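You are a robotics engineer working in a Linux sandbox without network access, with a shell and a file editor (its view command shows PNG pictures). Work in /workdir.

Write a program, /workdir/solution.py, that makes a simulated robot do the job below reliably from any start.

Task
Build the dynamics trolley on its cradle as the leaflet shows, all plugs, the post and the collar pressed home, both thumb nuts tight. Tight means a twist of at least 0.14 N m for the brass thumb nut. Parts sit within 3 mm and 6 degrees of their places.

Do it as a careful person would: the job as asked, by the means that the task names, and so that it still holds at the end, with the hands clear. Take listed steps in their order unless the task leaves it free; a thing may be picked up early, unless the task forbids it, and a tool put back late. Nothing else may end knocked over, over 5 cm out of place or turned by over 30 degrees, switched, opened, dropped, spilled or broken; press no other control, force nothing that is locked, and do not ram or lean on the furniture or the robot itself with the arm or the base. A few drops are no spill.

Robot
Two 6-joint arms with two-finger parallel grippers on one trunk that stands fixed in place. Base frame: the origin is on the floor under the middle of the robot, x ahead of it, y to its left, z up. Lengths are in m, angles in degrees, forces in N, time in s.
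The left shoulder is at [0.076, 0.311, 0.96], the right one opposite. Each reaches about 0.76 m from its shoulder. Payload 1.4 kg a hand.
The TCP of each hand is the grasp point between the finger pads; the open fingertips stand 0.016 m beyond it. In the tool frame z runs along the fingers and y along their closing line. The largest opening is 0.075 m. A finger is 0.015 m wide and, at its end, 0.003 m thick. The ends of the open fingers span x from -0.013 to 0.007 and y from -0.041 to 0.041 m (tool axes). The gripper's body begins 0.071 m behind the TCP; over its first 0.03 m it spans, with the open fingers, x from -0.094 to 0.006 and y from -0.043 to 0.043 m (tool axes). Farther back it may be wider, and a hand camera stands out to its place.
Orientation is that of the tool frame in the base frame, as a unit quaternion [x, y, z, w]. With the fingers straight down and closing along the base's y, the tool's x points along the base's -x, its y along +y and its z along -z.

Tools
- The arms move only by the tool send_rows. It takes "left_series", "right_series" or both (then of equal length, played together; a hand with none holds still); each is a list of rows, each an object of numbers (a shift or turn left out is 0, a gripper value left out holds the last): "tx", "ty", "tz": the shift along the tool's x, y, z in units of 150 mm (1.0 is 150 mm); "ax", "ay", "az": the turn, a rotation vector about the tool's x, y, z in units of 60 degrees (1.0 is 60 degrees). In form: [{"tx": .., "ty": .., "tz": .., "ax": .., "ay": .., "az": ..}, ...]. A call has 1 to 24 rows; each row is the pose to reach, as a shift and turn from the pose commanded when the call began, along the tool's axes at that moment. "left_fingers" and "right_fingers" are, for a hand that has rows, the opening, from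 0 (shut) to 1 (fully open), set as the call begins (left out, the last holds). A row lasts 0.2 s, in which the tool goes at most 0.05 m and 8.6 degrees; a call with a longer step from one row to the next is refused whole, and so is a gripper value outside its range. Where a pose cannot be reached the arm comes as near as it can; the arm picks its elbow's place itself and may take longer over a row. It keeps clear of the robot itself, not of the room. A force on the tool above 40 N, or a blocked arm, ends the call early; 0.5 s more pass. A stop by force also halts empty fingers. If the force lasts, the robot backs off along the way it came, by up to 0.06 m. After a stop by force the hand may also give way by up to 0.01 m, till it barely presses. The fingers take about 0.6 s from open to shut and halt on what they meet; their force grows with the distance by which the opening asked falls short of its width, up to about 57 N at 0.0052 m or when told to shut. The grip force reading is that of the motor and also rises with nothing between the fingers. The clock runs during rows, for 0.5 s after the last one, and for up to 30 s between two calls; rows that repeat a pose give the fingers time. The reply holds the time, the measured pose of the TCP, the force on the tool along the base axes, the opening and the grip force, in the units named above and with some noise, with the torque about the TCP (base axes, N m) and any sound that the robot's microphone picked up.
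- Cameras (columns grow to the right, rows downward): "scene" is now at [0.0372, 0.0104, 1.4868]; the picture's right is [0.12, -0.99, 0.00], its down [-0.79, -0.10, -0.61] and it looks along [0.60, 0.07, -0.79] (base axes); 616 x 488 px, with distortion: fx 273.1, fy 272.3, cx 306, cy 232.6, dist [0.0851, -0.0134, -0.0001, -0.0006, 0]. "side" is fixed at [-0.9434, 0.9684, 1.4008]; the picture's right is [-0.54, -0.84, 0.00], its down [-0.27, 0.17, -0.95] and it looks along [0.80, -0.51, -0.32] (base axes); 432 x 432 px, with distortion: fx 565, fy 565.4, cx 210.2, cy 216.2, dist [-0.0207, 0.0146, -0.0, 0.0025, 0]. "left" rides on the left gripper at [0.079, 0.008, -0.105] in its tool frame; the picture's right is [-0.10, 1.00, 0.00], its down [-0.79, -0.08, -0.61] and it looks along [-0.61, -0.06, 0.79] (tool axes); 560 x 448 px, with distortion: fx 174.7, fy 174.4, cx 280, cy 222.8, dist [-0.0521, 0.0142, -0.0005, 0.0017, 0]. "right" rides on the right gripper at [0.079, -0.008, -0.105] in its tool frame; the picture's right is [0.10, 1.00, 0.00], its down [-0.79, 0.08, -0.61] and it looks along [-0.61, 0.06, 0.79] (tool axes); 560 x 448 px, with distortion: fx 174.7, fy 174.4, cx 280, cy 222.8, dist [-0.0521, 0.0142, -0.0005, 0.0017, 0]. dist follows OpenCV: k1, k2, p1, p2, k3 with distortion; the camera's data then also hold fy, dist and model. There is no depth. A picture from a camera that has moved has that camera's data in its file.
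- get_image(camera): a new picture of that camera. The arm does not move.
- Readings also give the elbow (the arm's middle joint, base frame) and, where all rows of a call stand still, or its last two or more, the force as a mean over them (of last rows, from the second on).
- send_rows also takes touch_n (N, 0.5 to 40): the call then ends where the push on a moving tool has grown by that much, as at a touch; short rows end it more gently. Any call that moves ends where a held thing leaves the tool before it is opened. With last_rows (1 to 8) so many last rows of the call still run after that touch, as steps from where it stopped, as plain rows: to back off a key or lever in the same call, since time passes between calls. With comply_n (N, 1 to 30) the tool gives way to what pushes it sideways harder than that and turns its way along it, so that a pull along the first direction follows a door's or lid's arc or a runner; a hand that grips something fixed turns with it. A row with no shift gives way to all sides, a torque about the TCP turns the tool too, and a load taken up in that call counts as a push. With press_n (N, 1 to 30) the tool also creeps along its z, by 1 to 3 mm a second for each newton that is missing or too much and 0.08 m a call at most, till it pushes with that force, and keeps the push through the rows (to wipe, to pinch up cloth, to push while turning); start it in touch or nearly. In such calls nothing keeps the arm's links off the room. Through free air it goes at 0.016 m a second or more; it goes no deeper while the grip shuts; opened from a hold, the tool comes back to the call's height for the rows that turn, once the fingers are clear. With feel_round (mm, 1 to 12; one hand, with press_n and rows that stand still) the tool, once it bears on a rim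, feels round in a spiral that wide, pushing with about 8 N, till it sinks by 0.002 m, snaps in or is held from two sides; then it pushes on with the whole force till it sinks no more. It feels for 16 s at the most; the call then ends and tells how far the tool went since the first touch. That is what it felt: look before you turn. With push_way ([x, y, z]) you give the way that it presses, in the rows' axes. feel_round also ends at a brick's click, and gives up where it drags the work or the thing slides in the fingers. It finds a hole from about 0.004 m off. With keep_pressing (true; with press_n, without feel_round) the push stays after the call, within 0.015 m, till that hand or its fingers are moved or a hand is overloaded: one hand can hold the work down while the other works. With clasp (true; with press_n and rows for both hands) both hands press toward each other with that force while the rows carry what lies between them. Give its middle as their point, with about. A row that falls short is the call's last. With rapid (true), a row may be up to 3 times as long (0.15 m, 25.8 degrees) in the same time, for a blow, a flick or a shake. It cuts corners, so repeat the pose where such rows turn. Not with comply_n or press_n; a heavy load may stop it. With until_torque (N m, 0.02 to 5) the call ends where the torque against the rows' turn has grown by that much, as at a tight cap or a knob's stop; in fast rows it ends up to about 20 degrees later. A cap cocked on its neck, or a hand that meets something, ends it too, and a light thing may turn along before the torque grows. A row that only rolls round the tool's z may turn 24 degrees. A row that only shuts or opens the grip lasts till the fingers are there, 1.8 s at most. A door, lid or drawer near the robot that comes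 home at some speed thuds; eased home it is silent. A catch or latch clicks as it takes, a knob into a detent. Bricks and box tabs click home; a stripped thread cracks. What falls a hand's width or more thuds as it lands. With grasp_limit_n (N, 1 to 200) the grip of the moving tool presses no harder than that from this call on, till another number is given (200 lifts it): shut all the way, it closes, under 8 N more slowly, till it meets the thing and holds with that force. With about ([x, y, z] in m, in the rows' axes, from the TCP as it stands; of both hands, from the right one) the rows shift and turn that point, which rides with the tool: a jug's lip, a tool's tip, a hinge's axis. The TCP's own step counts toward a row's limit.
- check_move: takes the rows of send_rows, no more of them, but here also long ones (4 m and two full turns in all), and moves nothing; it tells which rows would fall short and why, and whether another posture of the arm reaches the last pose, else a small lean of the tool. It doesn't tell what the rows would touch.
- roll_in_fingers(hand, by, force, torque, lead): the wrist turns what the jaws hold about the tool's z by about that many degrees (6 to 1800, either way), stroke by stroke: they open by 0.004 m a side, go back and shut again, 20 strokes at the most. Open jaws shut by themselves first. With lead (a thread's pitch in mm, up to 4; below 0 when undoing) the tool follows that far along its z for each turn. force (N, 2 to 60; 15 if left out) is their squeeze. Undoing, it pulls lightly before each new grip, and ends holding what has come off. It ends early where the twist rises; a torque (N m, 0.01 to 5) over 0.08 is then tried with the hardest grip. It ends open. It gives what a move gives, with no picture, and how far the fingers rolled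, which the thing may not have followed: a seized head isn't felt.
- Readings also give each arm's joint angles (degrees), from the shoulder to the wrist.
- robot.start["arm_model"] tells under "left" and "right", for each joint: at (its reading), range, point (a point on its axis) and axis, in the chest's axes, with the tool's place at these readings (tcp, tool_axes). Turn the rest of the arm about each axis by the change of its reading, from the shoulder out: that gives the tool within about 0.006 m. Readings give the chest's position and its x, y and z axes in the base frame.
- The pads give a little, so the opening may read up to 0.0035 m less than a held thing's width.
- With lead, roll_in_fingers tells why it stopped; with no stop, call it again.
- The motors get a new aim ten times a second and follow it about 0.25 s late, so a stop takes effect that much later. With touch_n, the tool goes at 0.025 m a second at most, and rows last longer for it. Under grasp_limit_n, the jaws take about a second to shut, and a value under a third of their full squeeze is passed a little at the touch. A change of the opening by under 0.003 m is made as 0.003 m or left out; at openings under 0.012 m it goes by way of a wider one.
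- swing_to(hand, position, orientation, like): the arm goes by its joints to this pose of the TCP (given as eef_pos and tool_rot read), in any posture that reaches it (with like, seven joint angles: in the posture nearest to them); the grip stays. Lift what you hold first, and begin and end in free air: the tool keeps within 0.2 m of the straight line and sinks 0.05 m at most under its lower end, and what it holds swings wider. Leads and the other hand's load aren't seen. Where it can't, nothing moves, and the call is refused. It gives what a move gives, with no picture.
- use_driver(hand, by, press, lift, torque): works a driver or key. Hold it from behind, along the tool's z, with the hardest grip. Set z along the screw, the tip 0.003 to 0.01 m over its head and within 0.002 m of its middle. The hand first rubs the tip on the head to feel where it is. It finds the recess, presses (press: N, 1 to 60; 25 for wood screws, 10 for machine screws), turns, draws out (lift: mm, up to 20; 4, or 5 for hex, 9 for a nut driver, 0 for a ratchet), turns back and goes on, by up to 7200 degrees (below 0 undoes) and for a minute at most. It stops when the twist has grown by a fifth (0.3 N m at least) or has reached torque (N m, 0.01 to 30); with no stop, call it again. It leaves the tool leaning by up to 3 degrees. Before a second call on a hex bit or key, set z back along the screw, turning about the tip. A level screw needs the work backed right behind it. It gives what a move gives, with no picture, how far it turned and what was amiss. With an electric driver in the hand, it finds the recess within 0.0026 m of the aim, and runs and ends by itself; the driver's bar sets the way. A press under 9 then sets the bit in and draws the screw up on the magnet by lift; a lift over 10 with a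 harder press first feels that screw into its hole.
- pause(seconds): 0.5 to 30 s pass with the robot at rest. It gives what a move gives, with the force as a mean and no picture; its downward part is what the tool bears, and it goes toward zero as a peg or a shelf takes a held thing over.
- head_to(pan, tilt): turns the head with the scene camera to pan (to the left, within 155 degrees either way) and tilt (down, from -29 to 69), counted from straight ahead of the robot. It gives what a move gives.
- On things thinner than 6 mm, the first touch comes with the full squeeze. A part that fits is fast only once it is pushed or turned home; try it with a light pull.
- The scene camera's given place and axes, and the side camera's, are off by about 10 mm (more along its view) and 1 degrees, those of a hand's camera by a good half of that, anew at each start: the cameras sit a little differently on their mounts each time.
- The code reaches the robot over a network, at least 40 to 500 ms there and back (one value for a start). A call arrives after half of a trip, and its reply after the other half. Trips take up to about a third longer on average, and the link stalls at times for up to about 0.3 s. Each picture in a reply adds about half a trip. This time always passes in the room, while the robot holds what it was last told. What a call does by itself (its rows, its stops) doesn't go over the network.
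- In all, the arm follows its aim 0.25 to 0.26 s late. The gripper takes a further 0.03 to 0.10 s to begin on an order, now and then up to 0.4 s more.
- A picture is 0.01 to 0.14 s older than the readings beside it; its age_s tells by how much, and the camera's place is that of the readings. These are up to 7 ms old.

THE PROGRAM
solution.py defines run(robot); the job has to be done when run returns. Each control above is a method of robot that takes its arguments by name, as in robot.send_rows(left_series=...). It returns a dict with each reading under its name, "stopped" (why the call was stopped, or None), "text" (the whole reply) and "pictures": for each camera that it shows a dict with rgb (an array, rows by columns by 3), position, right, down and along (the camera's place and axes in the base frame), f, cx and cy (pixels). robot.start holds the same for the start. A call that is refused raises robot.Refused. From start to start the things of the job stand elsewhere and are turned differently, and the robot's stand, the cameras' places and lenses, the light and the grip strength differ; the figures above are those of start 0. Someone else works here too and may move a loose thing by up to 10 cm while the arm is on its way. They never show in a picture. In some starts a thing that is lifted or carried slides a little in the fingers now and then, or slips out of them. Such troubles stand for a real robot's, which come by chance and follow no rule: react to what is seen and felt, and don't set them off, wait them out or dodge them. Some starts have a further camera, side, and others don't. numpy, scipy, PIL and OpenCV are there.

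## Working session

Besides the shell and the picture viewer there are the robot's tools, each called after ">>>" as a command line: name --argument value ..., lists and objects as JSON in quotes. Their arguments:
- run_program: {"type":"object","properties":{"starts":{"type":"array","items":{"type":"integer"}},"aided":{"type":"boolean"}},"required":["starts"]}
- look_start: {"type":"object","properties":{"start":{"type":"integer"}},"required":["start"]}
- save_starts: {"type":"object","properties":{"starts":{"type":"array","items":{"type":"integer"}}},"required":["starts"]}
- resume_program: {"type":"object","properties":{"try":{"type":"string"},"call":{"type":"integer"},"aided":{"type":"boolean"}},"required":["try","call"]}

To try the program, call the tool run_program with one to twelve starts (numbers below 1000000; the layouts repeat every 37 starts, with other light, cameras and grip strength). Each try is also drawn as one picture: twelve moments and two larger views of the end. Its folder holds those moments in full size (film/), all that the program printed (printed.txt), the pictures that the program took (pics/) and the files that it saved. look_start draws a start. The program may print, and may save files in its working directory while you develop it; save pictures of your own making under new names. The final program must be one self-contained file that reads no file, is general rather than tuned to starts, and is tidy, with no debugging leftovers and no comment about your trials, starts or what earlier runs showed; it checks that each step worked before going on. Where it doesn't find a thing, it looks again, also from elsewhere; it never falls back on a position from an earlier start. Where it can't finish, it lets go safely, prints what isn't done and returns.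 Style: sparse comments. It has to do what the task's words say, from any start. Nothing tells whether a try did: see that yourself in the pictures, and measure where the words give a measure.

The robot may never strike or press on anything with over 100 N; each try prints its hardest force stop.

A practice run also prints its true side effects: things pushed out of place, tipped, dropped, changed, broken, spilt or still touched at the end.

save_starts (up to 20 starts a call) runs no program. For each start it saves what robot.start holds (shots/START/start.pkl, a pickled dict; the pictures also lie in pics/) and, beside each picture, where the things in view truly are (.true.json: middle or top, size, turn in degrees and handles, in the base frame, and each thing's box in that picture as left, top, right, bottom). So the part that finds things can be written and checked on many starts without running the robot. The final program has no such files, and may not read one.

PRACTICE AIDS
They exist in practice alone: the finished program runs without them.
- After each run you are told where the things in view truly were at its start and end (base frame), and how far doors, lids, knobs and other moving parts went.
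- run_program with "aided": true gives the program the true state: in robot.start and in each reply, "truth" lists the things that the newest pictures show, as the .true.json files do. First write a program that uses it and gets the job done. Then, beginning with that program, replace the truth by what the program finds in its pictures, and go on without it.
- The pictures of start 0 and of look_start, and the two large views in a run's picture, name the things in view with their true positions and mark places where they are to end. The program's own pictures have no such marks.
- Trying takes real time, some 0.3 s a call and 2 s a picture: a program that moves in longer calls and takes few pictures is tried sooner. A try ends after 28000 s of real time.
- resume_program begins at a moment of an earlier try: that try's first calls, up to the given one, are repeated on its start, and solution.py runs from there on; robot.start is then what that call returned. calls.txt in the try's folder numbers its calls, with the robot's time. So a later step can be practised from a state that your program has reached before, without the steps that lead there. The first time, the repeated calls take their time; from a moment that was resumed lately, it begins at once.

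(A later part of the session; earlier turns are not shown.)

```bash
cd /workdir && cat src/a_geom.py src/b_models.py
```

```text
"""Builds the dynamics trolley. Lengths are in mm, poses are 4 x 4 matrices."""
import bisect
import collections
import functools
import heapq
import itertools

import cv2
import numpy as np
from scipy.spatial import ConvexHull
from scipy.spatial.transform import Rotation

EX, EY, EZ = np.eye(3)
HANDS = ('left', 'right')


def at(x=0.0, y=0.0, z=0.0):
    T = np.eye(4)
    T[:3, 3] = x, y, z
    return T


def step(d):
    """The pose for a shift d[:3] and a rotation vector d[3:]."""
    T = at(*d[:3])
    T[:3, :3] = cv2.Rodrigues(np.array(d[3:], float))[0]
    return T


def rotvec(R):
    w = np.array([R[2, 1] - R[1, 2], R[0, 2] - R[2, 0], R[1, 0] - R[0, 1]]) / 2
    s, c = np.linalg.norm(w), (R[0, 0] + R[1, 1] + R[2, 2] - 1) / 2
    if s > 1e-6:
        return w * np.arctan2(s, c) / s
    return w if c > 0 else Rotation.from_matrix(R[:3, :3]).as_rotvec()


def unstep(T):
    return np.r_[T[:3, 3], rotvec(T)]


def turn(axis, degrees):
    return step(np.r_[0, 0, 0, np.asarray(axis) * np.radians(degrees)])


def inv(T):
    out = T.copy()
    out[..., :3, :3] = np.swapaxes(T[..., :3, :3], -1, -2)
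    out[..., :3, 3:] = -out[..., :3, :3] @ T[..., :3, 3:]
    return out


def apply(T, points):
    if T.ndim == 2:
        return np.asarray(points) @ T[:3, :3].T + T[:3, 3]
    return points @ np.swapaxes(T[..., :3, :3], -1, -2) + T[..., None, :3, 3]


def blend(A, B, share):
    return A @ step(unstep(inv(A) @ B) * share)


def angle(A, B):
    return np.degrees(np.linalg.norm(rotvec(A[:3, :3].T @ B[:3, :3])))


def norm(v):
    return np.linalg.norm(v, axis=-1)


def unit(v):
    return v / np.maximum(norm(v)[..., None], 1e-12)


def skew(v):
    return np.array([[0, -v[2], v[1]], [v[2], 0, -v[0]], [-v[1], v[0], 0]])


def twist_map(T):
    """Maps a small step in the frame T to a twist about the world's origin."""
    R = T[:3, :3]
    return np.block([[R, skew(T[:3, 3]) @ R], [np.zeros((3, 3)), R]])


class Solid:
    """A convex piece of one colour. Colour None hides what lies behind it."""

    def __init__(self, corners, colour, drawn=True, hard=True):
        self.corners = np.array(corners, float)
        self.colour = colour
        self.drawn = drawn and colour is not None
        self.hard = hard
        self.hull = ConvexHull(self.corners)
        eq = self.hull.equations
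        self.planes = eq[np.unique(eq.round(5) + 0.0, axis=0, return_index=True)[1]]

    def edges(self):
        """Corner pairs with the normals of the two faces that meet there."""
        hull = self.hull
        for a, (simplex, others) in enumerate(zip(hull.simplices, hull.neighbors)):
            for k, b in enumerate(others):
                n, m = hull.equations[a, :3], hull.equations[b, :3]
                if a < b and n @ m < 0.9999:
                    yield simplex[k - 1], simplex[k - 2], n, m


def box(x, y, z, colour, **kw):
    """Each extent is a pair of bounds or a half width."""
    spans = [(-s, s) if np.isscalar(s) else s for s in (x, y, z)]
    return Solid(list(itertools.product(*spans)), colour, **kw)


def rod(axis, centre, span, radius, colour, tip=None, **kw):
    """A cylinder or cone along axis 0, 1 or 2; centre gives the two other coordinates."""
    a = np.linspace(0, 2 * np.pi, 32 if radius > 8 else 20, endpoint=False)
    ring = np.c_[np.cos(a), np.sin(a)]
    ends = zip(span, (radius, radius if tip is None else tip))
    return Solid(np.vstack([np.insert(ring * r + centre, axis, h, 1) for h, r in ends]), colour, **kw)


def hole(x, y, z, radius, colour):
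    return rod(2, (x, y), (z - 0.1, z + 0.05), radius, colour, hard=False)


class Shape:
    def __init__(self, *solids):
        self.solids = solids
        self.corners = np.vstack([s.corners for s in solids])
        self.low = np.array([s.corners.min(0) for s in solids])
        self.high = np.array([s.corners.max(0) for s in solids])
        self.centres = (self.low + self.high) / 2
        self.radii = norm(self.high - self.low) / 2
        self.centre = (self.low.min(0) + self.high.max(0)) / 2
        self.radius = norm(self.corners - self.centre).max()
        self.colours = np.array([s.colour or (-1, -1, -1) for s in solids], float)
        rows, first = [], 0
        for k, s in enumerate(solids):
            for i, j, n, m in s.edges() if s.drawn else ():
                length = norm(s.corners[j] - s.corners[i])
                count = int(length / 0.9) + 1
                t = (np.arange(count) + 0.5) / count
                rows.append(np.c_[t, np.tile(np.r_[first + i, first + j, k, length / count, n, m], (count, 1))])
            first += len(s.corners)
        rows = np.vstack(rows) if rows else np.zeros((0, 11))
        self.share, self.ends, self.owner = rows[:, :1], rows[:, 1:3].astype(int), rows[:, 3].astype(int)
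        self.length, self.faces = rows[:, 4], rows[:, 5:].reshape(-1, 2, 3)
        a, b = self.corners[self.ends.T]
        self.points, self.tangents = a + (b - a) * self.share, unit(b - a)
        self._skins = {}

    def skin(self, spacing):
        """Points on the surface, for clearance checks."""
        if spacing not in self._skins:
            hard = [s for s in self.solids if s.hard]
            points = [s.corners for s in hard]
            for tri in np.vstack([s.corners[s.hull.simplices] for s in hard]):
                n = int(norm(tri - np.roll(tri, 1, 0)).max() / spacing) + 1
                points.append(np.array([(i, j, n - i - j) for i in range(n + 1) for j in range(n + 1 - i)]) / n @ tri)
            points = np.vstack(points)
            self._skins[spacing] = points[np.unique(np.round(points / spacing) + 0.0, axis=0, return_index=True)[1]]
        return self._skins[spacing]

    def distance(self, points, limit):
        """Lower bounds of the points' distances to the shape, at most limit; negative inside."""
        out = np.full(points.shape[:-1], float(limit))
        near = ((points > self.low.min(0) - limit) & (points < self.high.max(0) + limit)).all(-1)
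        if near.any():
            points, best = points[near], out[near]
            for k in np.flatnonzero((self.low - limit < points.max(0)).all(1) & (self.high + limit > points.min(0)).all(1)):
                solid = self.solids[k]
                gap = np.maximum(self.low[k] - points, points - self.high[k])
                close = np.flatnonzero(np.maximum(np.maximum(gap[:, 0], gap[:, 1]), gap[:, 2]) < best)
                if solid.hard and len(close):
                    inner = (solid.planes[:, :3] @ points[close].T + solid.planes[:, 3:]).max(0)
                    inner = np.where(inner > 0, np.maximum(inner, norm(np.maximum(gap[close], 0))), inner)
                    best[close] = np.minimum(best[close], inner)
            out[near] = best
        return out


def cast(origin, rays, bodies):
    """For each ray the first hit among (shape, pose) pairs: body, solid and colour."""
    depth = np.full(len(rays), np.inf)
    body, solid = np.full((2, len(rays)), -1)
    colour = np.full((len(rays), 3), -1.0)
    for b, (shape, T) in enumerate(bodies):
        o = (origin - T[:3, 3]) @ T[:3, :3]
        c = shape.centre - o
        chosen = np.arange(len(rays))
        if c @ c > shape.radius ** 2:
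            chosen = np.flatnonzero(rays @ (T[:3, :3] @ c) > np.sqrt(c @ c - shape.radius ** 2))
            if not len(chosen):
                continue
        d = rays[chosen] @ T[:3, :3]
        c = shape.centres - o
        reach = (c * c).sum(1) - shape.radii ** 2
        near = c @ d.T > np.where(reach > 0, np.sqrt(np.abs(reach)), -np.inf)[:, None]
        for k in np.flatnonzero(near.any(1)):
            planes = shape.solids[k].planes
            rate = planes[:, :3] @ d[near[k]].T
            t = -(planes[:, :3] @ o + planes[:, 3])[:, None] / np.where(rate == 0, 1e-12, rate)
            enter = np.where(rate < 0, t, -np.inf).max(0)
            i = chosen[near[k]]
            hit = (enter > 0) & (enter < np.where(rate < 0, np.inf, t).min(0)) & (enter < depth[i])
            i = i[hit]
            depth[i], body[i], solid[i], colour[i] = enter[hit], b, k, shape.colours[k]
    return body, solid, colour
GREY, WOOD, PLATE, BROWN = (150, 150, 138), (175, 132, 86), (70, 69, 70), (112, 70, 38)
BLUE, WHITE, RED, GREEN = (40, 72, 132), (212, 208, 202), (165, 38, 35), (40, 110, 55)
YELLOW, BRASS, BLACK, IRON = (195, 145, 25), (150, 116, 40), (40, 39, 41), (66, 65, 70)
STEEL, ALLOY, FINGER = (160, 157, 155), (150, 148, 152), (68, 67, 67)
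BOTH = (-1, 1)


def pins(*places):
    return [rod(2, p, span, 2, (215, 213, 215), tip) for p in places for span, tip in (((-7, 0), 2), ((-7, -10), 0.7))]


def cradle_shape():
    solids = [box(147.7, 58.5, (0, 15.5), PLATE), box(130, 24.6, (15.5, 35.1), BROWN)]
    for s in BOTH:
        solids.append(box((s * 130.5, s * 138.7), 24.6, (15.5, 39.2), BROWN))
        solids += [box((s * 37.5, s * 52.6), (t * 29.5, t * 36.5), (15.5, 39.2), BROWN) for t in BOTH]
    return Shape(*solids)


def chassis_shape():
    solids = [box(130, 29, (35.1, 38.8), BLUE)]
    for s, end, shade in ((-1, WHITE, (85, 82, 76)), (1, RED, (75, 12, 12))):
        solids += [box((s * 110, s * 130), 29, (38.8, 50.7), end), box(84.6, (s * 24.1, s * 29), (38.8, 50.7), BLUE),
                   rod(2, (s * 52, 0), (38.8, 65), 8, BLUE), rod(2, (s * 52, 0), (65, 82.7), 3, STEEL),
                   box((s * 31, s * 33.3), 17.8, (38.8, 47), BLUE, drawn=False)]
        for t in BOTH:
            x, wall = s * 88 + t * 12.5, (t * 24.1, t * 29)
            solids += [box((x - 7.2, x + 7.2), 8.6, (38.8, 49.2), BLUE), hole(x, 0, 49.2, 2.7, (12, 22, 50)),
                       hole(s * 120, t * 9, 50.7, 2.7, shade), box((s * 91.4, s * 110), wall, (38.8, 50.7), BLUE),
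                       box((s * 84.6, s * 91.4), wall, (38.8, 43.7), (185, 182, 176)),
                       box((s * 13, s * 31), (t * 15.6, t * 17.8), (38.8, 47), BLUE, drawn=False)]
    return Shape(*solids)


@functools.lru_cache(64)
def hand_shape(hand, opening):
    """The gripper in its tool frame, with its camera and wrist."""
    levels = [(16, 5.8, -4.7, -0.25, 2.4), (6, 6.2, -15.6, -0.05, 3.9), (-4, 5, -23.7, 0.2, 6.5),
              (-16, 6.5, -35.4, 1.1, 8.6), (-30, 6, -47, 1.7, 15), (-50, 6.5, -80, 2, 28)]
    side = 7.8 if hand == 'left' else -7.8
    solids = [box((-94, 7), 44, (-102, -57), None), rod(2, (-44, 0), (-205, -102), 33, None),
              box((-12, 74), (side - 5, side + 5), (-120, -109), None),
              box((73, 100), (side - 13, side + 13), (-129, -106), None)]
    for s in BOTH:
        rings = [[(x, s * (opening / 2 + y), z) for x, y in ((front, face), (front, out), (back, face), (back, 0.4 * face + 0.6 * out))]
                 for z, front, back, face, out in levels]
        solids += [Solid(rings[k] + rings[k + 1], FINGER, drawn=k < 4) for k in range(5)]
        solids.append(box((-92, 7), (s * (opening / 2 + 2), s * (opening / 2 + 29)), (-70, -50), None))
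    return Shape(*solids)


@functools.lru_cache(None)
def hand_skin(hand, fine):
    """Points on the shut gripper, and the side to which each goes as it opens."""
    shape = hand_shape(hand, 20)
    frame, fingers = Shape(*shape.solids[:4]), Shape(*shape.solids[4:])
    if fine:
        tips, rest = fingers.skin(2.5), fingers.skin(6)
        points = [frame.skin(11), tips[tips[:, 2] > -6], rest[rest[:, 2] <= -6]]
    else:
        corners = np.unique(fingers.corners, axis=0)
        points = [Shape(shape.solids[0], shape.solids[3]).corners, corners[np.isin(corners[:, 2], (16, 6, -16, -50))]]
    side = np.r_[np.zeros(len(points[0])), np.sign(np.vstack(points[1:])[:, 1])][:, None] * EY
    return np.vstack(points) - 10 * side, side


def hand_points(hand, opening, fine=True):
    points, side = hand_skin(hand, fine)
    return points + side * np.asarray(opening)[..., None, None] / 2


class Kind:
    """A sort of part. holds: (pose, half sizes, axes along which the fingers may close).

    turns: how many turns about z leave it unchanged. shows: the least score that it has in a picture.
    """

    def __init__(self, solids, holds, turns, pressed=False, squeeze=200, flips=False, shows=0.25):
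        self.shape = Shape(*solids)
        self.holds, self.pressed, self.squeeze = holds, pressed, squeeze
        self.round, self.flips, self.shows = turns > 2, flips, shows
        self.same = np.array([turn(EZ, 360 * k / turns) @ turn(EX, 180 * f) for f in range(1 + flips) for k in range(turns)])
        self.colour = solids[0].colour

    def grips(self):
        return make_grips(self)


def disc(radius, height, bore, colour, shade, pressed=False):
    solids = [rod(2, (0, 0), (0, height), radius, colour), hole(0, 0, height, bore, shade)]
    return Kind(solids, [(at(z=height / 2), (0, radius, height / 2), 'y')], 24, pressed)


def make_kinds():
    plug = pins((0, -9), (0, 9))
    block = [(at(0, y, 8.8), (8.7, 7.7, 8.8), 'x') for y in (-8, 8)] + [(at(z=8.8), (8.7, 15.7, 8.8), 'xy')]
    wheels = [rod(2, (0, 0), (-36.5, 36.5), 2.4, (135, 130, 128))]
    for s in BOTH:
        wheels += [rod(2, (0, 0), (s * 36.5, s * 43.8), 23, BLACK), rod(2, (0, 0), (s * 36.4, s * 43.9), 19.8, (190, 183, 172)),
                   rod(2, (0, 0), (s * 31, s * 36.5), 5, (180, 173, 162), drawn=False)]
    deck = [box(105, 27, (0, 6.2), ALLOY), rod(2, (0, 0), (6.2, 13.8), 12.8, BLACK), hole(0, 0, 13.8, 4, (12, 12, 12)),
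            box((-100, -80), 20, (6.2, 11), GREEN)]
    for s in BOTH:
        deck += [hole(s * 52, 0, 6.2, 3.3, (60, 55, 52)), hole(-90, s * 9, 11, 2.5, (18, 50, 25))]
    boss = [(turn(EZ, yaw) @ at(z=10), (12.8, 0, 3.8), 'x') for yaw in range(-60, 61, 15)]
    ring = rod(2, (-14, 0), (7.9, 10.1), 8, None)
    return {
        'wheel set': Kind(wheels, [(at(z=16.5), (0, 2.4, 8), 'y'), (at(z=40.1), (0, 23, 3.6), 'y'),
                                   (at(15, 0, 40.1), (7, 10, 3.7), 'z')], 24, flips=True),
        'ballast': Kind([box(30, 15, (0, 20), IRON)], [(at(z=10), (30, 15, 10), 'xy')], 2),
        'keeper': Kind([box(19.8, 8.6, (0, 14), YELLOW)] + pins((-12.5, 0), (12.5, 0)),
                       [(at(z=7), (19.8, 8.6, 7), 'xyz'), (at(11, 0, 7), (8.8, 8.6, 7), 'y')], 2, True),
        'tow eye': Kind([box(8.7, 15.7, (0, 17.6), WHITE), ring] + plug, block, 1, True),
        'buffer': Kind([box(8.7, 15.7, (0, 17.6), RED), rod(0, (0, 9), (8.7, 18), 3.8, STEEL),
                        rod(0, (0, 9), (18, 27.3), 7.8, BLACK)] + plug, block, 1, True),
        'deck': Kind(deck, [(at(z=3.1), (15, 27, 3.1), 'y'), *boss], 1),
        'nut': Kind([rod(2, (0, 0), (4, 14), 10.8, BRASS), rod(2, (0, 0), (0, 4), 7, BRASS), hole(0, 0, 14, 3.2, (45, 30, 10))],
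                    [(at(z=9), (0, 10.5, 5), 'y')], 24),
        'post': Kind([rod(2, (0, 0), (0, 46), 5.6, (128, 124, 122)), rod(2, (0, 0), (-13, 0), 3.8, STEEL)],
                     [(at(z=30), (0, 5.6, 15), 'y')], 24, True, shows=-1),
        'brass mass': disc(24, 7, 6.5, BRASS, (110, 85, 55)),
        'red mass': disc(24, 11, 6.5, RED, (80, 25, 20)),
        'clip': Kind([box(9.6, 13.8, (0, 15.4), GREEN), box(14.8, 7, (12, 31.8), GREEN)] + plug,
                     [(at(z=23), (14.8, 7, 8.8), 'xy'), (at(z=7.5), (9.6, 13.8, 7.5), 'xy')], 2, True),
        'collar': disc(12, 14, 6.4, (52, 51, 54), (20, 18, 17), True),
        'card': Kind([box(45, 1, (0, 25.8), BLACK)] + [box((s * 20.2, s * 45), 1, (25.8, 55), BLACK) for s in BOTH],
                     [(at(32.6, 0, 42), (12.4, 1, 13), 'y'), (at(z=19), (18, 1, 6.8), 'y')], 2),
    }


ON_ITS_WHEELS = turn(EX, 90)
BOARD = box(125, 140, (0, 22), WOOD)
BOARDS = [
    ([box((s * 60, s * 85), (76, 124), (22, 32), WOOD, drawn=False) for s in BOTH]
     + [hole(83 + s * 12.5, y, 22, 3.3, (55, 38, 20)) for s in BOTH for y in (-105, -45)],
     [('deck', at(0, 100, 32)), ('ballast', at(-60, 35, 22)), ('wheel set', at(-76, -75, 45) @ ON_ITS_WHEELS),
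      ('wheel set', at(2, -75, 45) @ ON_ITS_WHEELS), ('keeper', at(83, -45, 22)), ('keeper', at(83, -105, 22))]),
    ([box(30, (110 + s * 1.5, 110 + s * 9), (22, 34), (160, 120, 78)) for s in BOTH],
     [('card', at(0, 110, 22)), ('clip', at(-85, 45, 22)), ('tow eye', at(-5, 45, 22)), ('buffer', at(65, 45, 22)),
      ('brass mass', at(-80, -25, 32)), ('brass mass', at(0, -25, 32)), ('red mass', at(80, -25, 32)),
      ('nut', at(-85, -100, 22)), ('nut', at(-20, -100, 22)), ('collar', at(35, -100, 22)), ('post', at(85, -100, 22))]),
]
# The leaflet's steps: the part, what carries it, its place there, and its way from the first touch to that place.
STEPS = [
    ('wheel set', 'chassis', at(88, 0, 46.2) @ ON_ITS_WHEELS, 8), ('wheel set', 'chassis', at(-88, 0, 46.2) @ ON_ITS_WHEELS, 8),
    ('ballast', 'chassis', at(0, 0, 38.8), 8),
    ('keeper', 'chassis', at(88, 0, 49.2), 10), ('keeper', 'chassis', at(-88, 0, 49.2), 10),
    ('tow eye', 'chassis', at(-120, 0, 50.7), 10), ('buffer', 'chassis', at(120, 0, 50.7), 10),
    ('deck', 'chassis', at(0, 0, 65), 17.7),
    ('nut', 'chassis', at(-52, 0, 77), 5.8), ('nut', 'chassis', at(52, 0, 77), 5.8),
    ('post', 'deck', at(0, 0, 13.8), 13),
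    ('brass mass', 'deck', at(0, 0, 13.8), 46), ('brass mass', 'deck', at(0, 0, 20.8), 39), ('red mass', 'deck', at(0, 0, 27.8), 32),
    ('clip', 'deck', at(-90, 0, 11), 10), ('collar', 'deck', at(0, 0, 38.8), 21),
    ('card', 'clip', at(0, 0, 15.4), 16.4),
]
```

```bash
cd /workdir && cat src/c_view.py src/d_chain.py src/e_belief.py
```

```text
def tone(rgb):
    """Log brightness and two log colour ratios; their differences ignore exposure and tint."""
    log = np.log(rgb + np.float32(14))
    return log @ np.array([[0.2, 0.9, -0.45], [0.25, -0.9, -0.45], [0.1, 0, 0.9]], np.float32)


def likeness(tones, colour):
    return np.exp(-0.5 * (((tones - tone(np.array(colour))) / (0.25, 0.16, 0.22)) ** 2).sum(-1))


def lookup(image, uv):
    flat = np.asarray(uv, np.float32).reshape(-1, 2)
    padded = np.zeros((len(flat) // 512 * 512 + 512, 2), np.float32)
    padded[:len(flat)] = flat
    out = cv2.remap(image, padded.reshape(-1, 512, 2), None, cv2.INTER_LINEAR, borderMode=cv2.BORDER_REPLICATE)
    return out.reshape(len(padded), -1)[:len(flat)].reshape(uv.shape[:-1] + (-1,))


class Picture:
    def __init__(self, data):
        self.rgb = np.asarray(data['rgb'], np.float32)
        self.f = np.array([data['f'], data.get('fy', data['f'])])
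        self.middle = np.array([data['cx'], data['cy']])
        self.dist = np.array(data.get('dist', np.zeros(5)), float)
        self.size = np.array(self.rgb.shape[1::-1])
        self.stated = at(*np.array(data['position']) * 1000)
        self.stated[:3, :3] = Rotation.from_matrix(np.c_[data['right'], data['down'], data['along']]).as_matrix()
        self._tones = {}

    def tones(self, blur):
        if blur not in self._tones:
            self._tones[blur] = tone(cv2.GaussianBlur(self.rgb, (0, 0), blur))
        return self._tones[blur]

    def project(self, points):
        """Pixels of points in the camera's frame."""
        z = np.maximum(points[..., 2], 1e-3)
        x, y = np.clip(points[..., 0] / z, -3, 3), np.clip(points[..., 1] / z, -3, 3)
        k1, k2, p1, p2, k3 = self.dist
        r2 = x * x + y * y
        s = np.minimum(r2, 5.0 if self.f[0] < 200 else 2.6)
        gain = 1 + s * (k1 + s * (k2 + s * k3))
        u = x * gain + 2 * p1 * x * y + p2 * (r2 + 2 * x * x)
        v = y * gain + 2 * p2 * x * y + p1 * (r2 + 2 * y * y)
        return np.stack([u, v], -1) * self.f + self.middle

    def rays(self, uv):
        K = np.array([[self.f[0], 0, self.middle[0]], [0, self.f[1], self.middle[1]], [0, 0, 1]])
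        xy = cv2.undistortPoints(np.asarray(uv, float).reshape(-1, 1, 2), K, self.dist)[:, 0]
        return unit(np.c_[xy, np.ones(len(xy))])

    def slopes(self, camera, points):
        """Pixels of world points, and their change with a shift of the points."""
        local = apply(inv(camera), points)
        uv = self.project(local)
        return uv, np.stack([self.project(local + 0.01 * e) - uv for e in camera[:3, :3]], -1) * 100

    def inside(self, uv, margin=3):
        return ((uv > margin) & (uv < self.size - 1 - margin)).all(-1)


class Outline:
    """The visible colour edges of some of the bodies, as a camera should show them."""

    def __init__(self, picture, camera, bodies, wanted, spacing=2.0, width=1.6):
        eye, back = camera[:3, 3], inv(camera)
        parts = []
        for b in wanted:
            shape, T = bodies[b]
            sight = shape.points - apply(inv(T), eye)
            facing = np.einsum('nkj,nj->nk', shape.faces, sight) < 0
            k = np.flatnonzero(facing[:, 0] != facing[:, 1])
            local = apply(back @ T, shape.points[k])
            seen = (local[:, 2] > 15) & picture.inside(picture.project(local))
            k, local = k[seen], local[seen]
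            ahead = picture.project(local + 0.01 * shape.tangents[k] @ (back @ T)[:3, :3].T)
            run = np.cumsum(norm(ahead - picture.project(local)) * 100 * shape.length[k]) / spacing
            k = k[np.diff(np.floor(run), prepend=0) > 0]
            out = unit(np.cross(shape.tangents[k], sight[k]))
            out *= np.sign((out * shape.faces[k].sum(1)).sum(1))[:, None]
            R = T[:3, :3].T
            parts.append((np.full(len(k), b), k, shape.owner[k], apply(T, shape.points[k]), shape.tangents[k] @ R, out @ R))
        body, index, owner, points, tangents, out = map(np.concatenate, zip(*parts))
        uv, slope = picture.slopes(camera, points)
        along = unit(np.einsum('nij,nj->ni', slope, tangents))
        normal = np.c_[-along[:, 1], along[:, 0]]
        rate = np.einsum('ni,nij,nj->n', normal, slope, out)
        normal *= np.sign(rate)[:, None]
        offsets = np.array([-width, -0.4, 0.4, width])[:, None, None] / np.maximum(np.abs(rate), 0.05)[:, None]
        hit, solid, colour = cast(eye, unit(points + offsets * out - eye).reshape(-1, 3), bodies)
        hit, solid, colour = hit.reshape(4, -1), solid.reshape(4, -1), colour.reshape(4, -1, 3)
        inner, outer = 0.4 * colour[0] + 0.6 * colour[1], 0.6 * colour[2] + 0.4 * colour[3]
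        keep = (hit[1] == body) & (solid[1] == owner) & (colour[:, :, 0] >= 0).all(0)
        keep &= norm(tone(np.abs(colour[2])) - tone(np.abs(colour[1]))) > 0.12
        self.picture = picture
        self.body, self.index, self.points = body[keep], index[keep], points[keep]
        self.uv, self.slope, self.normal = uv[keep], slope[keep], normal[keep]
        self.inner, self.outer, self.behind = inner[keep], outer[keep], hit[2][keep]
        self.contrast = tone(self.outer) - tone(self.inner)

    def motion(self):
        """How each edge point's pixel follows a twist of its body about the world's origin."""
        return np.concatenate([self.slope, np.cross(self.points[:, None], self.slope)], 2)

    def match(self, uv=None, blur=0.7, reach=1.5, pick=slice(None)):
        """Per edge point, from 1 where the picture has the expected contrast down to -1."""
        uv = self.uv[pick] if uv is None else uv
        tones, shift, wanted = self.picture.tones(blur), self.normal[pick] * reach, self.contrast[pick]
        found = lookup(tones, uv + shift) - lookup(tones, uv - shift)
        wanted = wanted.astype(np.float32)
        agree = np.einsum('...i,...i->...', found, wanted)
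        return 2 * agree / (np.einsum('...i,...i->...', found, found) + (wanted ** 2).sum(-1) + 0.004)

    def measure(self, uv, reach):
        """How far each edge lies from uv along its normal, in pixels, and a weight for that."""
        s = np.arange(-reach - 1.0, reach + 1.01, 0.5)
        side = np.c_[self.normal[:, 1], -self.normal[:, 0]][:, None] * 0.7
        line = uv[:, None] + s[:, None] * self.normal[:, None]
        rgb = sum(lookup(self.picture.rgb, line + k * side) for k in (-1, 0, 1)) / 3
        change = self.outer - self.inner
        grey = unit(self.outer + self.inner)
        way = change - 0.6 * grey * (change * grey).sum(1, keepdims=True)
        profile = np.einsum('nsc,nc->ns', rgb, way / (way * change).sum(1, keepdims=True))
        rise = profile[:, 2:] - profile[:, :-2]
        mid = rise[:, 1:-1]
        peak = (mid >= rise[:, :-2]) & (mid >= rise[:, 2:])
        k = np.argmax(peak * np.minimum(mid, 0.6) * np.exp(-0.5 * (s[2:-2] / reach) ** 2), 1)
        n = np.arange(len(k))
        a, b, c = rise[n, k], rise[n, k + 1], rise[n, k + 2]
        offset = s[k + 2] + 0.25 * np.clip((a - c) / np.minimum(a - 2 * b + c, -1e-6), -1, 1)
        weight = peak[n, k] * np.clip(b / 0.2, 0, 1) * np.clip(b * norm(change) / 14, 0, 1)
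        return offset, weight * np.clip(self.match(uv + offset[:, None] * self.normal) * 2, 0, 1)
class Chain:
    """The kinematics of one arm."""

    STRAIGHT = np.radians([0, 0, 90, 0, 90, 0])

    def __init__(self, model, chest):
        self.used = norm(np.array(model['axis'])) > 0.5
        self.limits = np.radians(model['range'])[self.used]
        self.zero = np.radians(model['at'])[self.used]
        self.points = (np.array(model['point'])[self.used] + chest) * 1000
        self.axes = unit(np.array(model['axis'])[self.used])
        self.tool = at(*(np.array(model['tcp']) + chest) * 1000)
        self.tool[:3, :3] = Rotation.from_matrix(np.transpose(model['tool_axes'])).as_matrix()
        self.tool, self.points, self.axes = self.frames(self.STRAIGHT)
        self.zero = self.STRAIGHT
        self.signs = np.sign((self.axes * [EZ, -EY, -EY, -EY, EZ, EX]).sum(1))
        self.wrist = np.r_[self.points[4, :2], self.points[5, 2]]

    def frames(self, q):
        """The tool's pose, and a point on each joint's axis with its direction."""
        R, t = np.eye(3), np.zeros(3)
        points, axes = np.empty((2, 6, 3))
        for j, (point, axis) in enumerate(zip(self.points, self.axes)):
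            points[j], axes[j] = R @ point + t, R @ axis
            R = R @ cv2.Rodrigues(axis * (q[j] - self.zero[j]))[0]
            t = points[j] - R @ point
        T = at(*t)
        T[:3, :3] = R
        return T @ self.tool, points, axes

    def pose(self, q):
        return self.frames(q)[0]

    def jacobian(self, q, point=np.zeros(3)):
        """Shift of a point that rides with the tool, and the tool's turn, for each joint."""
        _, points, axes = self.frames(q)
        return np.vstack([np.cross(axes, point - points).T, axes.T])

    def solve(self, T):
        """Joint angles for one or many poses; NaN where the arm is too short."""
        D = T @ inv(self.tool)
        ahead, side = D[..., :3, 0], D[..., :3, 1]
        wrist = D[..., :3, :3] @ self.wrist + D[..., :3, 3]
        flat = (wrist - self.points[0])[..., :2] @ [1, 1j]
        yaw = np.angle(flat)
        aim = ahead[..., :2] @ [1, 1j] * np.exp(-1j * yaw)
        pitch = np.arctan2(ahead[..., 2], aim.real)
        shoulder, elbow, hand, end = np.vstack([self.points[1:4], self.wrist])[:, ::2] @ [1, 1j]
        upper, fore = elbow - shoulder, hand - elbow
        goal = self.points[0, 0] + np.abs(flat) + 1j * wrist[..., 2] - shoulder - (end - hand) * np.exp(1j * pitch)
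        cosine = (np.abs(goal) ** 2 - abs(upper) ** 2 - abs(fore) ** 2) / (2 * abs(upper * fore))
        bend = -np.arccos(np.where(np.abs(cosine) <= 1, cosine, np.nan)) - np.angle(fore / upper)
        with np.errstate(invalid='ignore'):
            lift = np.angle(goal / (upper + fore * np.exp(1j * bend)))
        up = np.stack([-np.sin(pitch) * np.cos(yaw), -np.sin(pitch) * np.sin(yaw), np.cos(pitch)], -1)
        roll = np.arctan2((side * up).sum(-1), (side * np.cross(up, ahead)).sum(-1))
        angles = np.stack([yaw, lift, bend, pitch - lift - bend, np.arcsin(np.clip(aim.imag, -1, 1)), roll], -1)
        return self.STRAIGHT + ((angles + np.pi) % (2 * np.pi) - np.pi) * self.signs

    def room(self, q):
        """Degrees left to the nearest joint limit or awkward posture."""
        low = np.maximum(self.limits[:, 0], np.radians([-100, -60, 22, -90, 15, -180]))
        high = np.minimum(self.limits[:, 1], np.radians([100, 110, 160, 90, 165, 180]))
        return np.nan_to_num(np.degrees(np.minimum(q - low, high - q).min(-1)), nan=-99.0)
def spread(shift, degrees):
    """Standard deviations of a pose, from a number or three for its shift and for its turn."""
    return np.r_[np.ones(3) * shift, np.ones(3) * np.radians(degrees)]


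class Belief:
    """One Kalman filter over all poses and over the errors of the arms and cameras."""

    def __init__(self):
        self.cover = np.zeros((0, 0))
        self.owners = []
        self.random = np.random.default_rng(0)

    def enrol(self, owner, sigma):
        n = len(self.cover)
        self.cover = np.pad(self.cover, (0, len(sigma)))
        self.cover[n:, n:] = np.diag(np.square(sigma))
        self.owners.append(owner)
        return slice(n, n + len(sigma))

    def nudge(self, change):
        for owner in self.owners:
            owner.nudge(change[owner.slot])

    def save(self):
        return self.cover.copy(), [(owner.parent, owner.local.copy()) for owner in self.owners]

    def restore(self, saved):
        self.cover = saved[0].copy()
        for owner, (parent, local) in zip(self.owners, saved[1]):
            owner.parent, owner.local = parent, local.copy()

    def between(self, body, other):
        """How the body's pose relative to the other follows the filter's state, in the body's frame."""
        return twist_map(inv(body.pose)) @ (body.twists() - other.twists())

    def doubt(self, body, other):
        A = self.between(body, other)
        return A @ self.cover @ A.T

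    def learn(self, A, gap, sigma):
        gain = np.linalg.solve(A @ self.cover @ A.T + np.diag(np.square(sigma)), A @ self.cover).T
        self.nudge(gain @ gap)
        self.cover -= gain @ A @ self.cover
        self.cover = (self.cover + self.cover.T) / 2

    def search(self, picture, camera, bodies, group, anchor):
        """Tries many poses of the group within its doubt; returns the best as a step in the anchor's frame."""
        scene = [(b.shape, b.pose) for b in bodies]
        wanted = [bodies.index(b) for b in group]
        frame, view, doubt = anchor.pose, camera.pose, self.doubt(anchor, camera)
        best, cloud, prior = np.eye(4), 1.7 * doubt, np.linalg.pinv(doubt, 1e-12)
        for blur, count in ((2.5, 3000), (1.6, 1500), (1.0, 900), (0.7, 500)):
            move = frame @ best @ inv(frame)
            for k in wanted:
                scene[k] = bodies[k].shape, move @ bodies[k].pose
            outline = Outline(picture, view, scene, wanted, 2.0, 1.6)
            if len(outline.uv) < 10:
                break
            pick = self.random.permutation(len(outline.uv))[:200]
            steps = self.random.multivariate_normal(np.zeros(6), cloud, count, check_valid='ignore')
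            steps[0] = 0
            shifts = np.einsum('nij,kj->kni', outline.motion()[pick] @ twist_map(frame @ best), steps)
            if blur > 1 and np.median(norm(shifts)) < 1.2 * blur:
                continue
            total = steps + unstep(best)
            score = outline.match(outline.uv[pick] + shifts, blur, 1.2 * blur + 0.7, pick).mean(1)
            top = np.argsort(0.002 * ((total @ prior) * total).sum(1) - score)[:25]
            best, cloud = best @ step(steps[top[0]]), np.cov(steps[top].T) + 0.02 * cloud
        return unstep(best)

    def fit(self, picture, camera, bodies, group):
        """Matches a group that moves as one to the picture; returns how well each body shows."""
        saved, anchor, n = self.save(), group[0], len(self.cover)
        wanted = [bodies.index(b) for b in group]

        def trace():
            return Outline(picture, camera.pose, [(b.shape, b.pose) for b in bodies], wanted)

        outline, total = trace(), np.zeros(n)
        if len(outline.uv) < 10:
            return {}
        A = self.between(anchor, camera)
        motion = outline.motion() @ twist_map(anchor.pose) @ A
        if np.median(((motion @ self.cover) * motion).sum((1, 2))) > 1.0:
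            found = self.search(picture, camera, bodies, group, anchor)
            total = self.cover @ A.T @ np.linalg.solve(A @ self.cover @ A.T + 1e-12 * np.eye(6), found)
            self.nudge(total)
            outline = trace()
        for reach in (3, 2, 2):
            if len(outline.uv) < 10:
                self.restore(saved)
                return {}
            offset, weight = outline.measure(outline.uv, reach)
            across = np.einsum('ni,nij->nj', outline.normal, outline.motion())
            members = [(outline.body == k, bodies[k].twists() - camera.twists()) for k in wanted if k in outline.body]
            change = np.zeros(n)
            for _ in range(4):
                H, g = np.zeros((n, n)), np.zeros(n)
                for own, twists in members:
                    J, r = across[own], offset[own]
                    w = weight[own] / (1 + ((r - J @ (twists @ change)) / (reach / 3)) ** 2)
                    w /= 0.3 ** 2 * (1 + w.sum() / 60)
                    # Blur may swell or shrink a whole outline, so its size says little.
                    swell = J.T @ w / (w.sum() + 0.25 ** -2)
                    H += twists.T @ (J.T @ (J * w[:, None]) - np.outer(swell, J.T @ w)) @ twists
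                    g += twists.T @ (J.T @ (w * r) - swell * (w @ r))
                after = np.linalg.solve(np.eye(n) + self.cover @ H, self.cover)
                change = after @ (g + H @ total) - total
            self.nudge(change)
            total += change
            outline = trace()
            if norm(change @ np.swapaxes(motion, 1, 2)).max() < 0.4:
                break
        match = outline.match() if len(outline.uv) else np.zeros(0)
        if len(match) < 10 or match.mean() < 0.22:
            self.restore(saved)
            return {b: 0.0 for b in group}
        self.cover = (after + after.T) / 2
        return {bodies[k]: match[outline.body == k].mean() for k in wanted if (outline.body == k).sum() >= 8}

    def see(self, picture, camera, bodies, wanted):
        """Learns from one picture, group by group, the large and well known things first."""
        todo, scores = list(wanted), {}
        while todo:
            anchor = todo[0]
            slack = [np.diag(self.doubt(b, anchor)) @ np.repeat([1, b.shape.radius ** 2], 3) for b in todo]
            group = [b for b, s in zip(todo, slack) if s < 2.0 ** 2]
            scores.update(self.fit(picture, camera, bodies, group))
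            todo = [b for b in todo if b not in group]
        return scores


class Body:
    """A rigid thing, placed relative to its parent."""

    def __init__(self, belief, name, shape, parent, local, sigma):
        self.belief, self.name, self.shape, self.parent, self.local = belief, name, shape, parent, local.copy()
        self.slot = belief.enrol(self, sigma)

    @property
    def pose(self):
        return self.local if self.parent is None else self.parent.pose @ self.local

    def nudge(self, change):
        self.local = self.local @ step(change)

    def twists(self):
        out = np.zeros((6, len(self.belief.cover))) if self.parent is None else self.parent.twists()
        out[:, self.slot] = twist_map(self.pose)
        return out

    def attach(self, parent):
        """Gives the body a new parent and leaves it where it is."""
        F = np.eye(len(self.belief.cover))
        F[self.slot] = self.belief.between(self, parent)
        self.belief.cover = F @ self.belief.cover @ F.T
        self.parent, self.local = parent, inv(parent.pose) @ self.pose

    def loosen(self, sigma, frame=None):
        """Adds doubt, given about the body's middle along the axes of a frame (the world's if None)."""
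        axes = at(*apply(self.pose, self.shape.centre) if self.shape else self.pose[:3, 3])
        if frame is not None:
            axes[:3, :3] = frame[:3, :3]
        G = twist_map(inv(self.pose) @ axes) * sigma
        self.belief.cover[self.slot, self.slot] += G @ G.T

    def put(self, parent, local, sigma):
        """Forgets what was known and starts again from this place."""
        self.parent, self.local = parent, local.copy()
        self.belief.cover[self.slot] = self.belief.cover[:, self.slot] = 0
        self.loosen(sigma)
```

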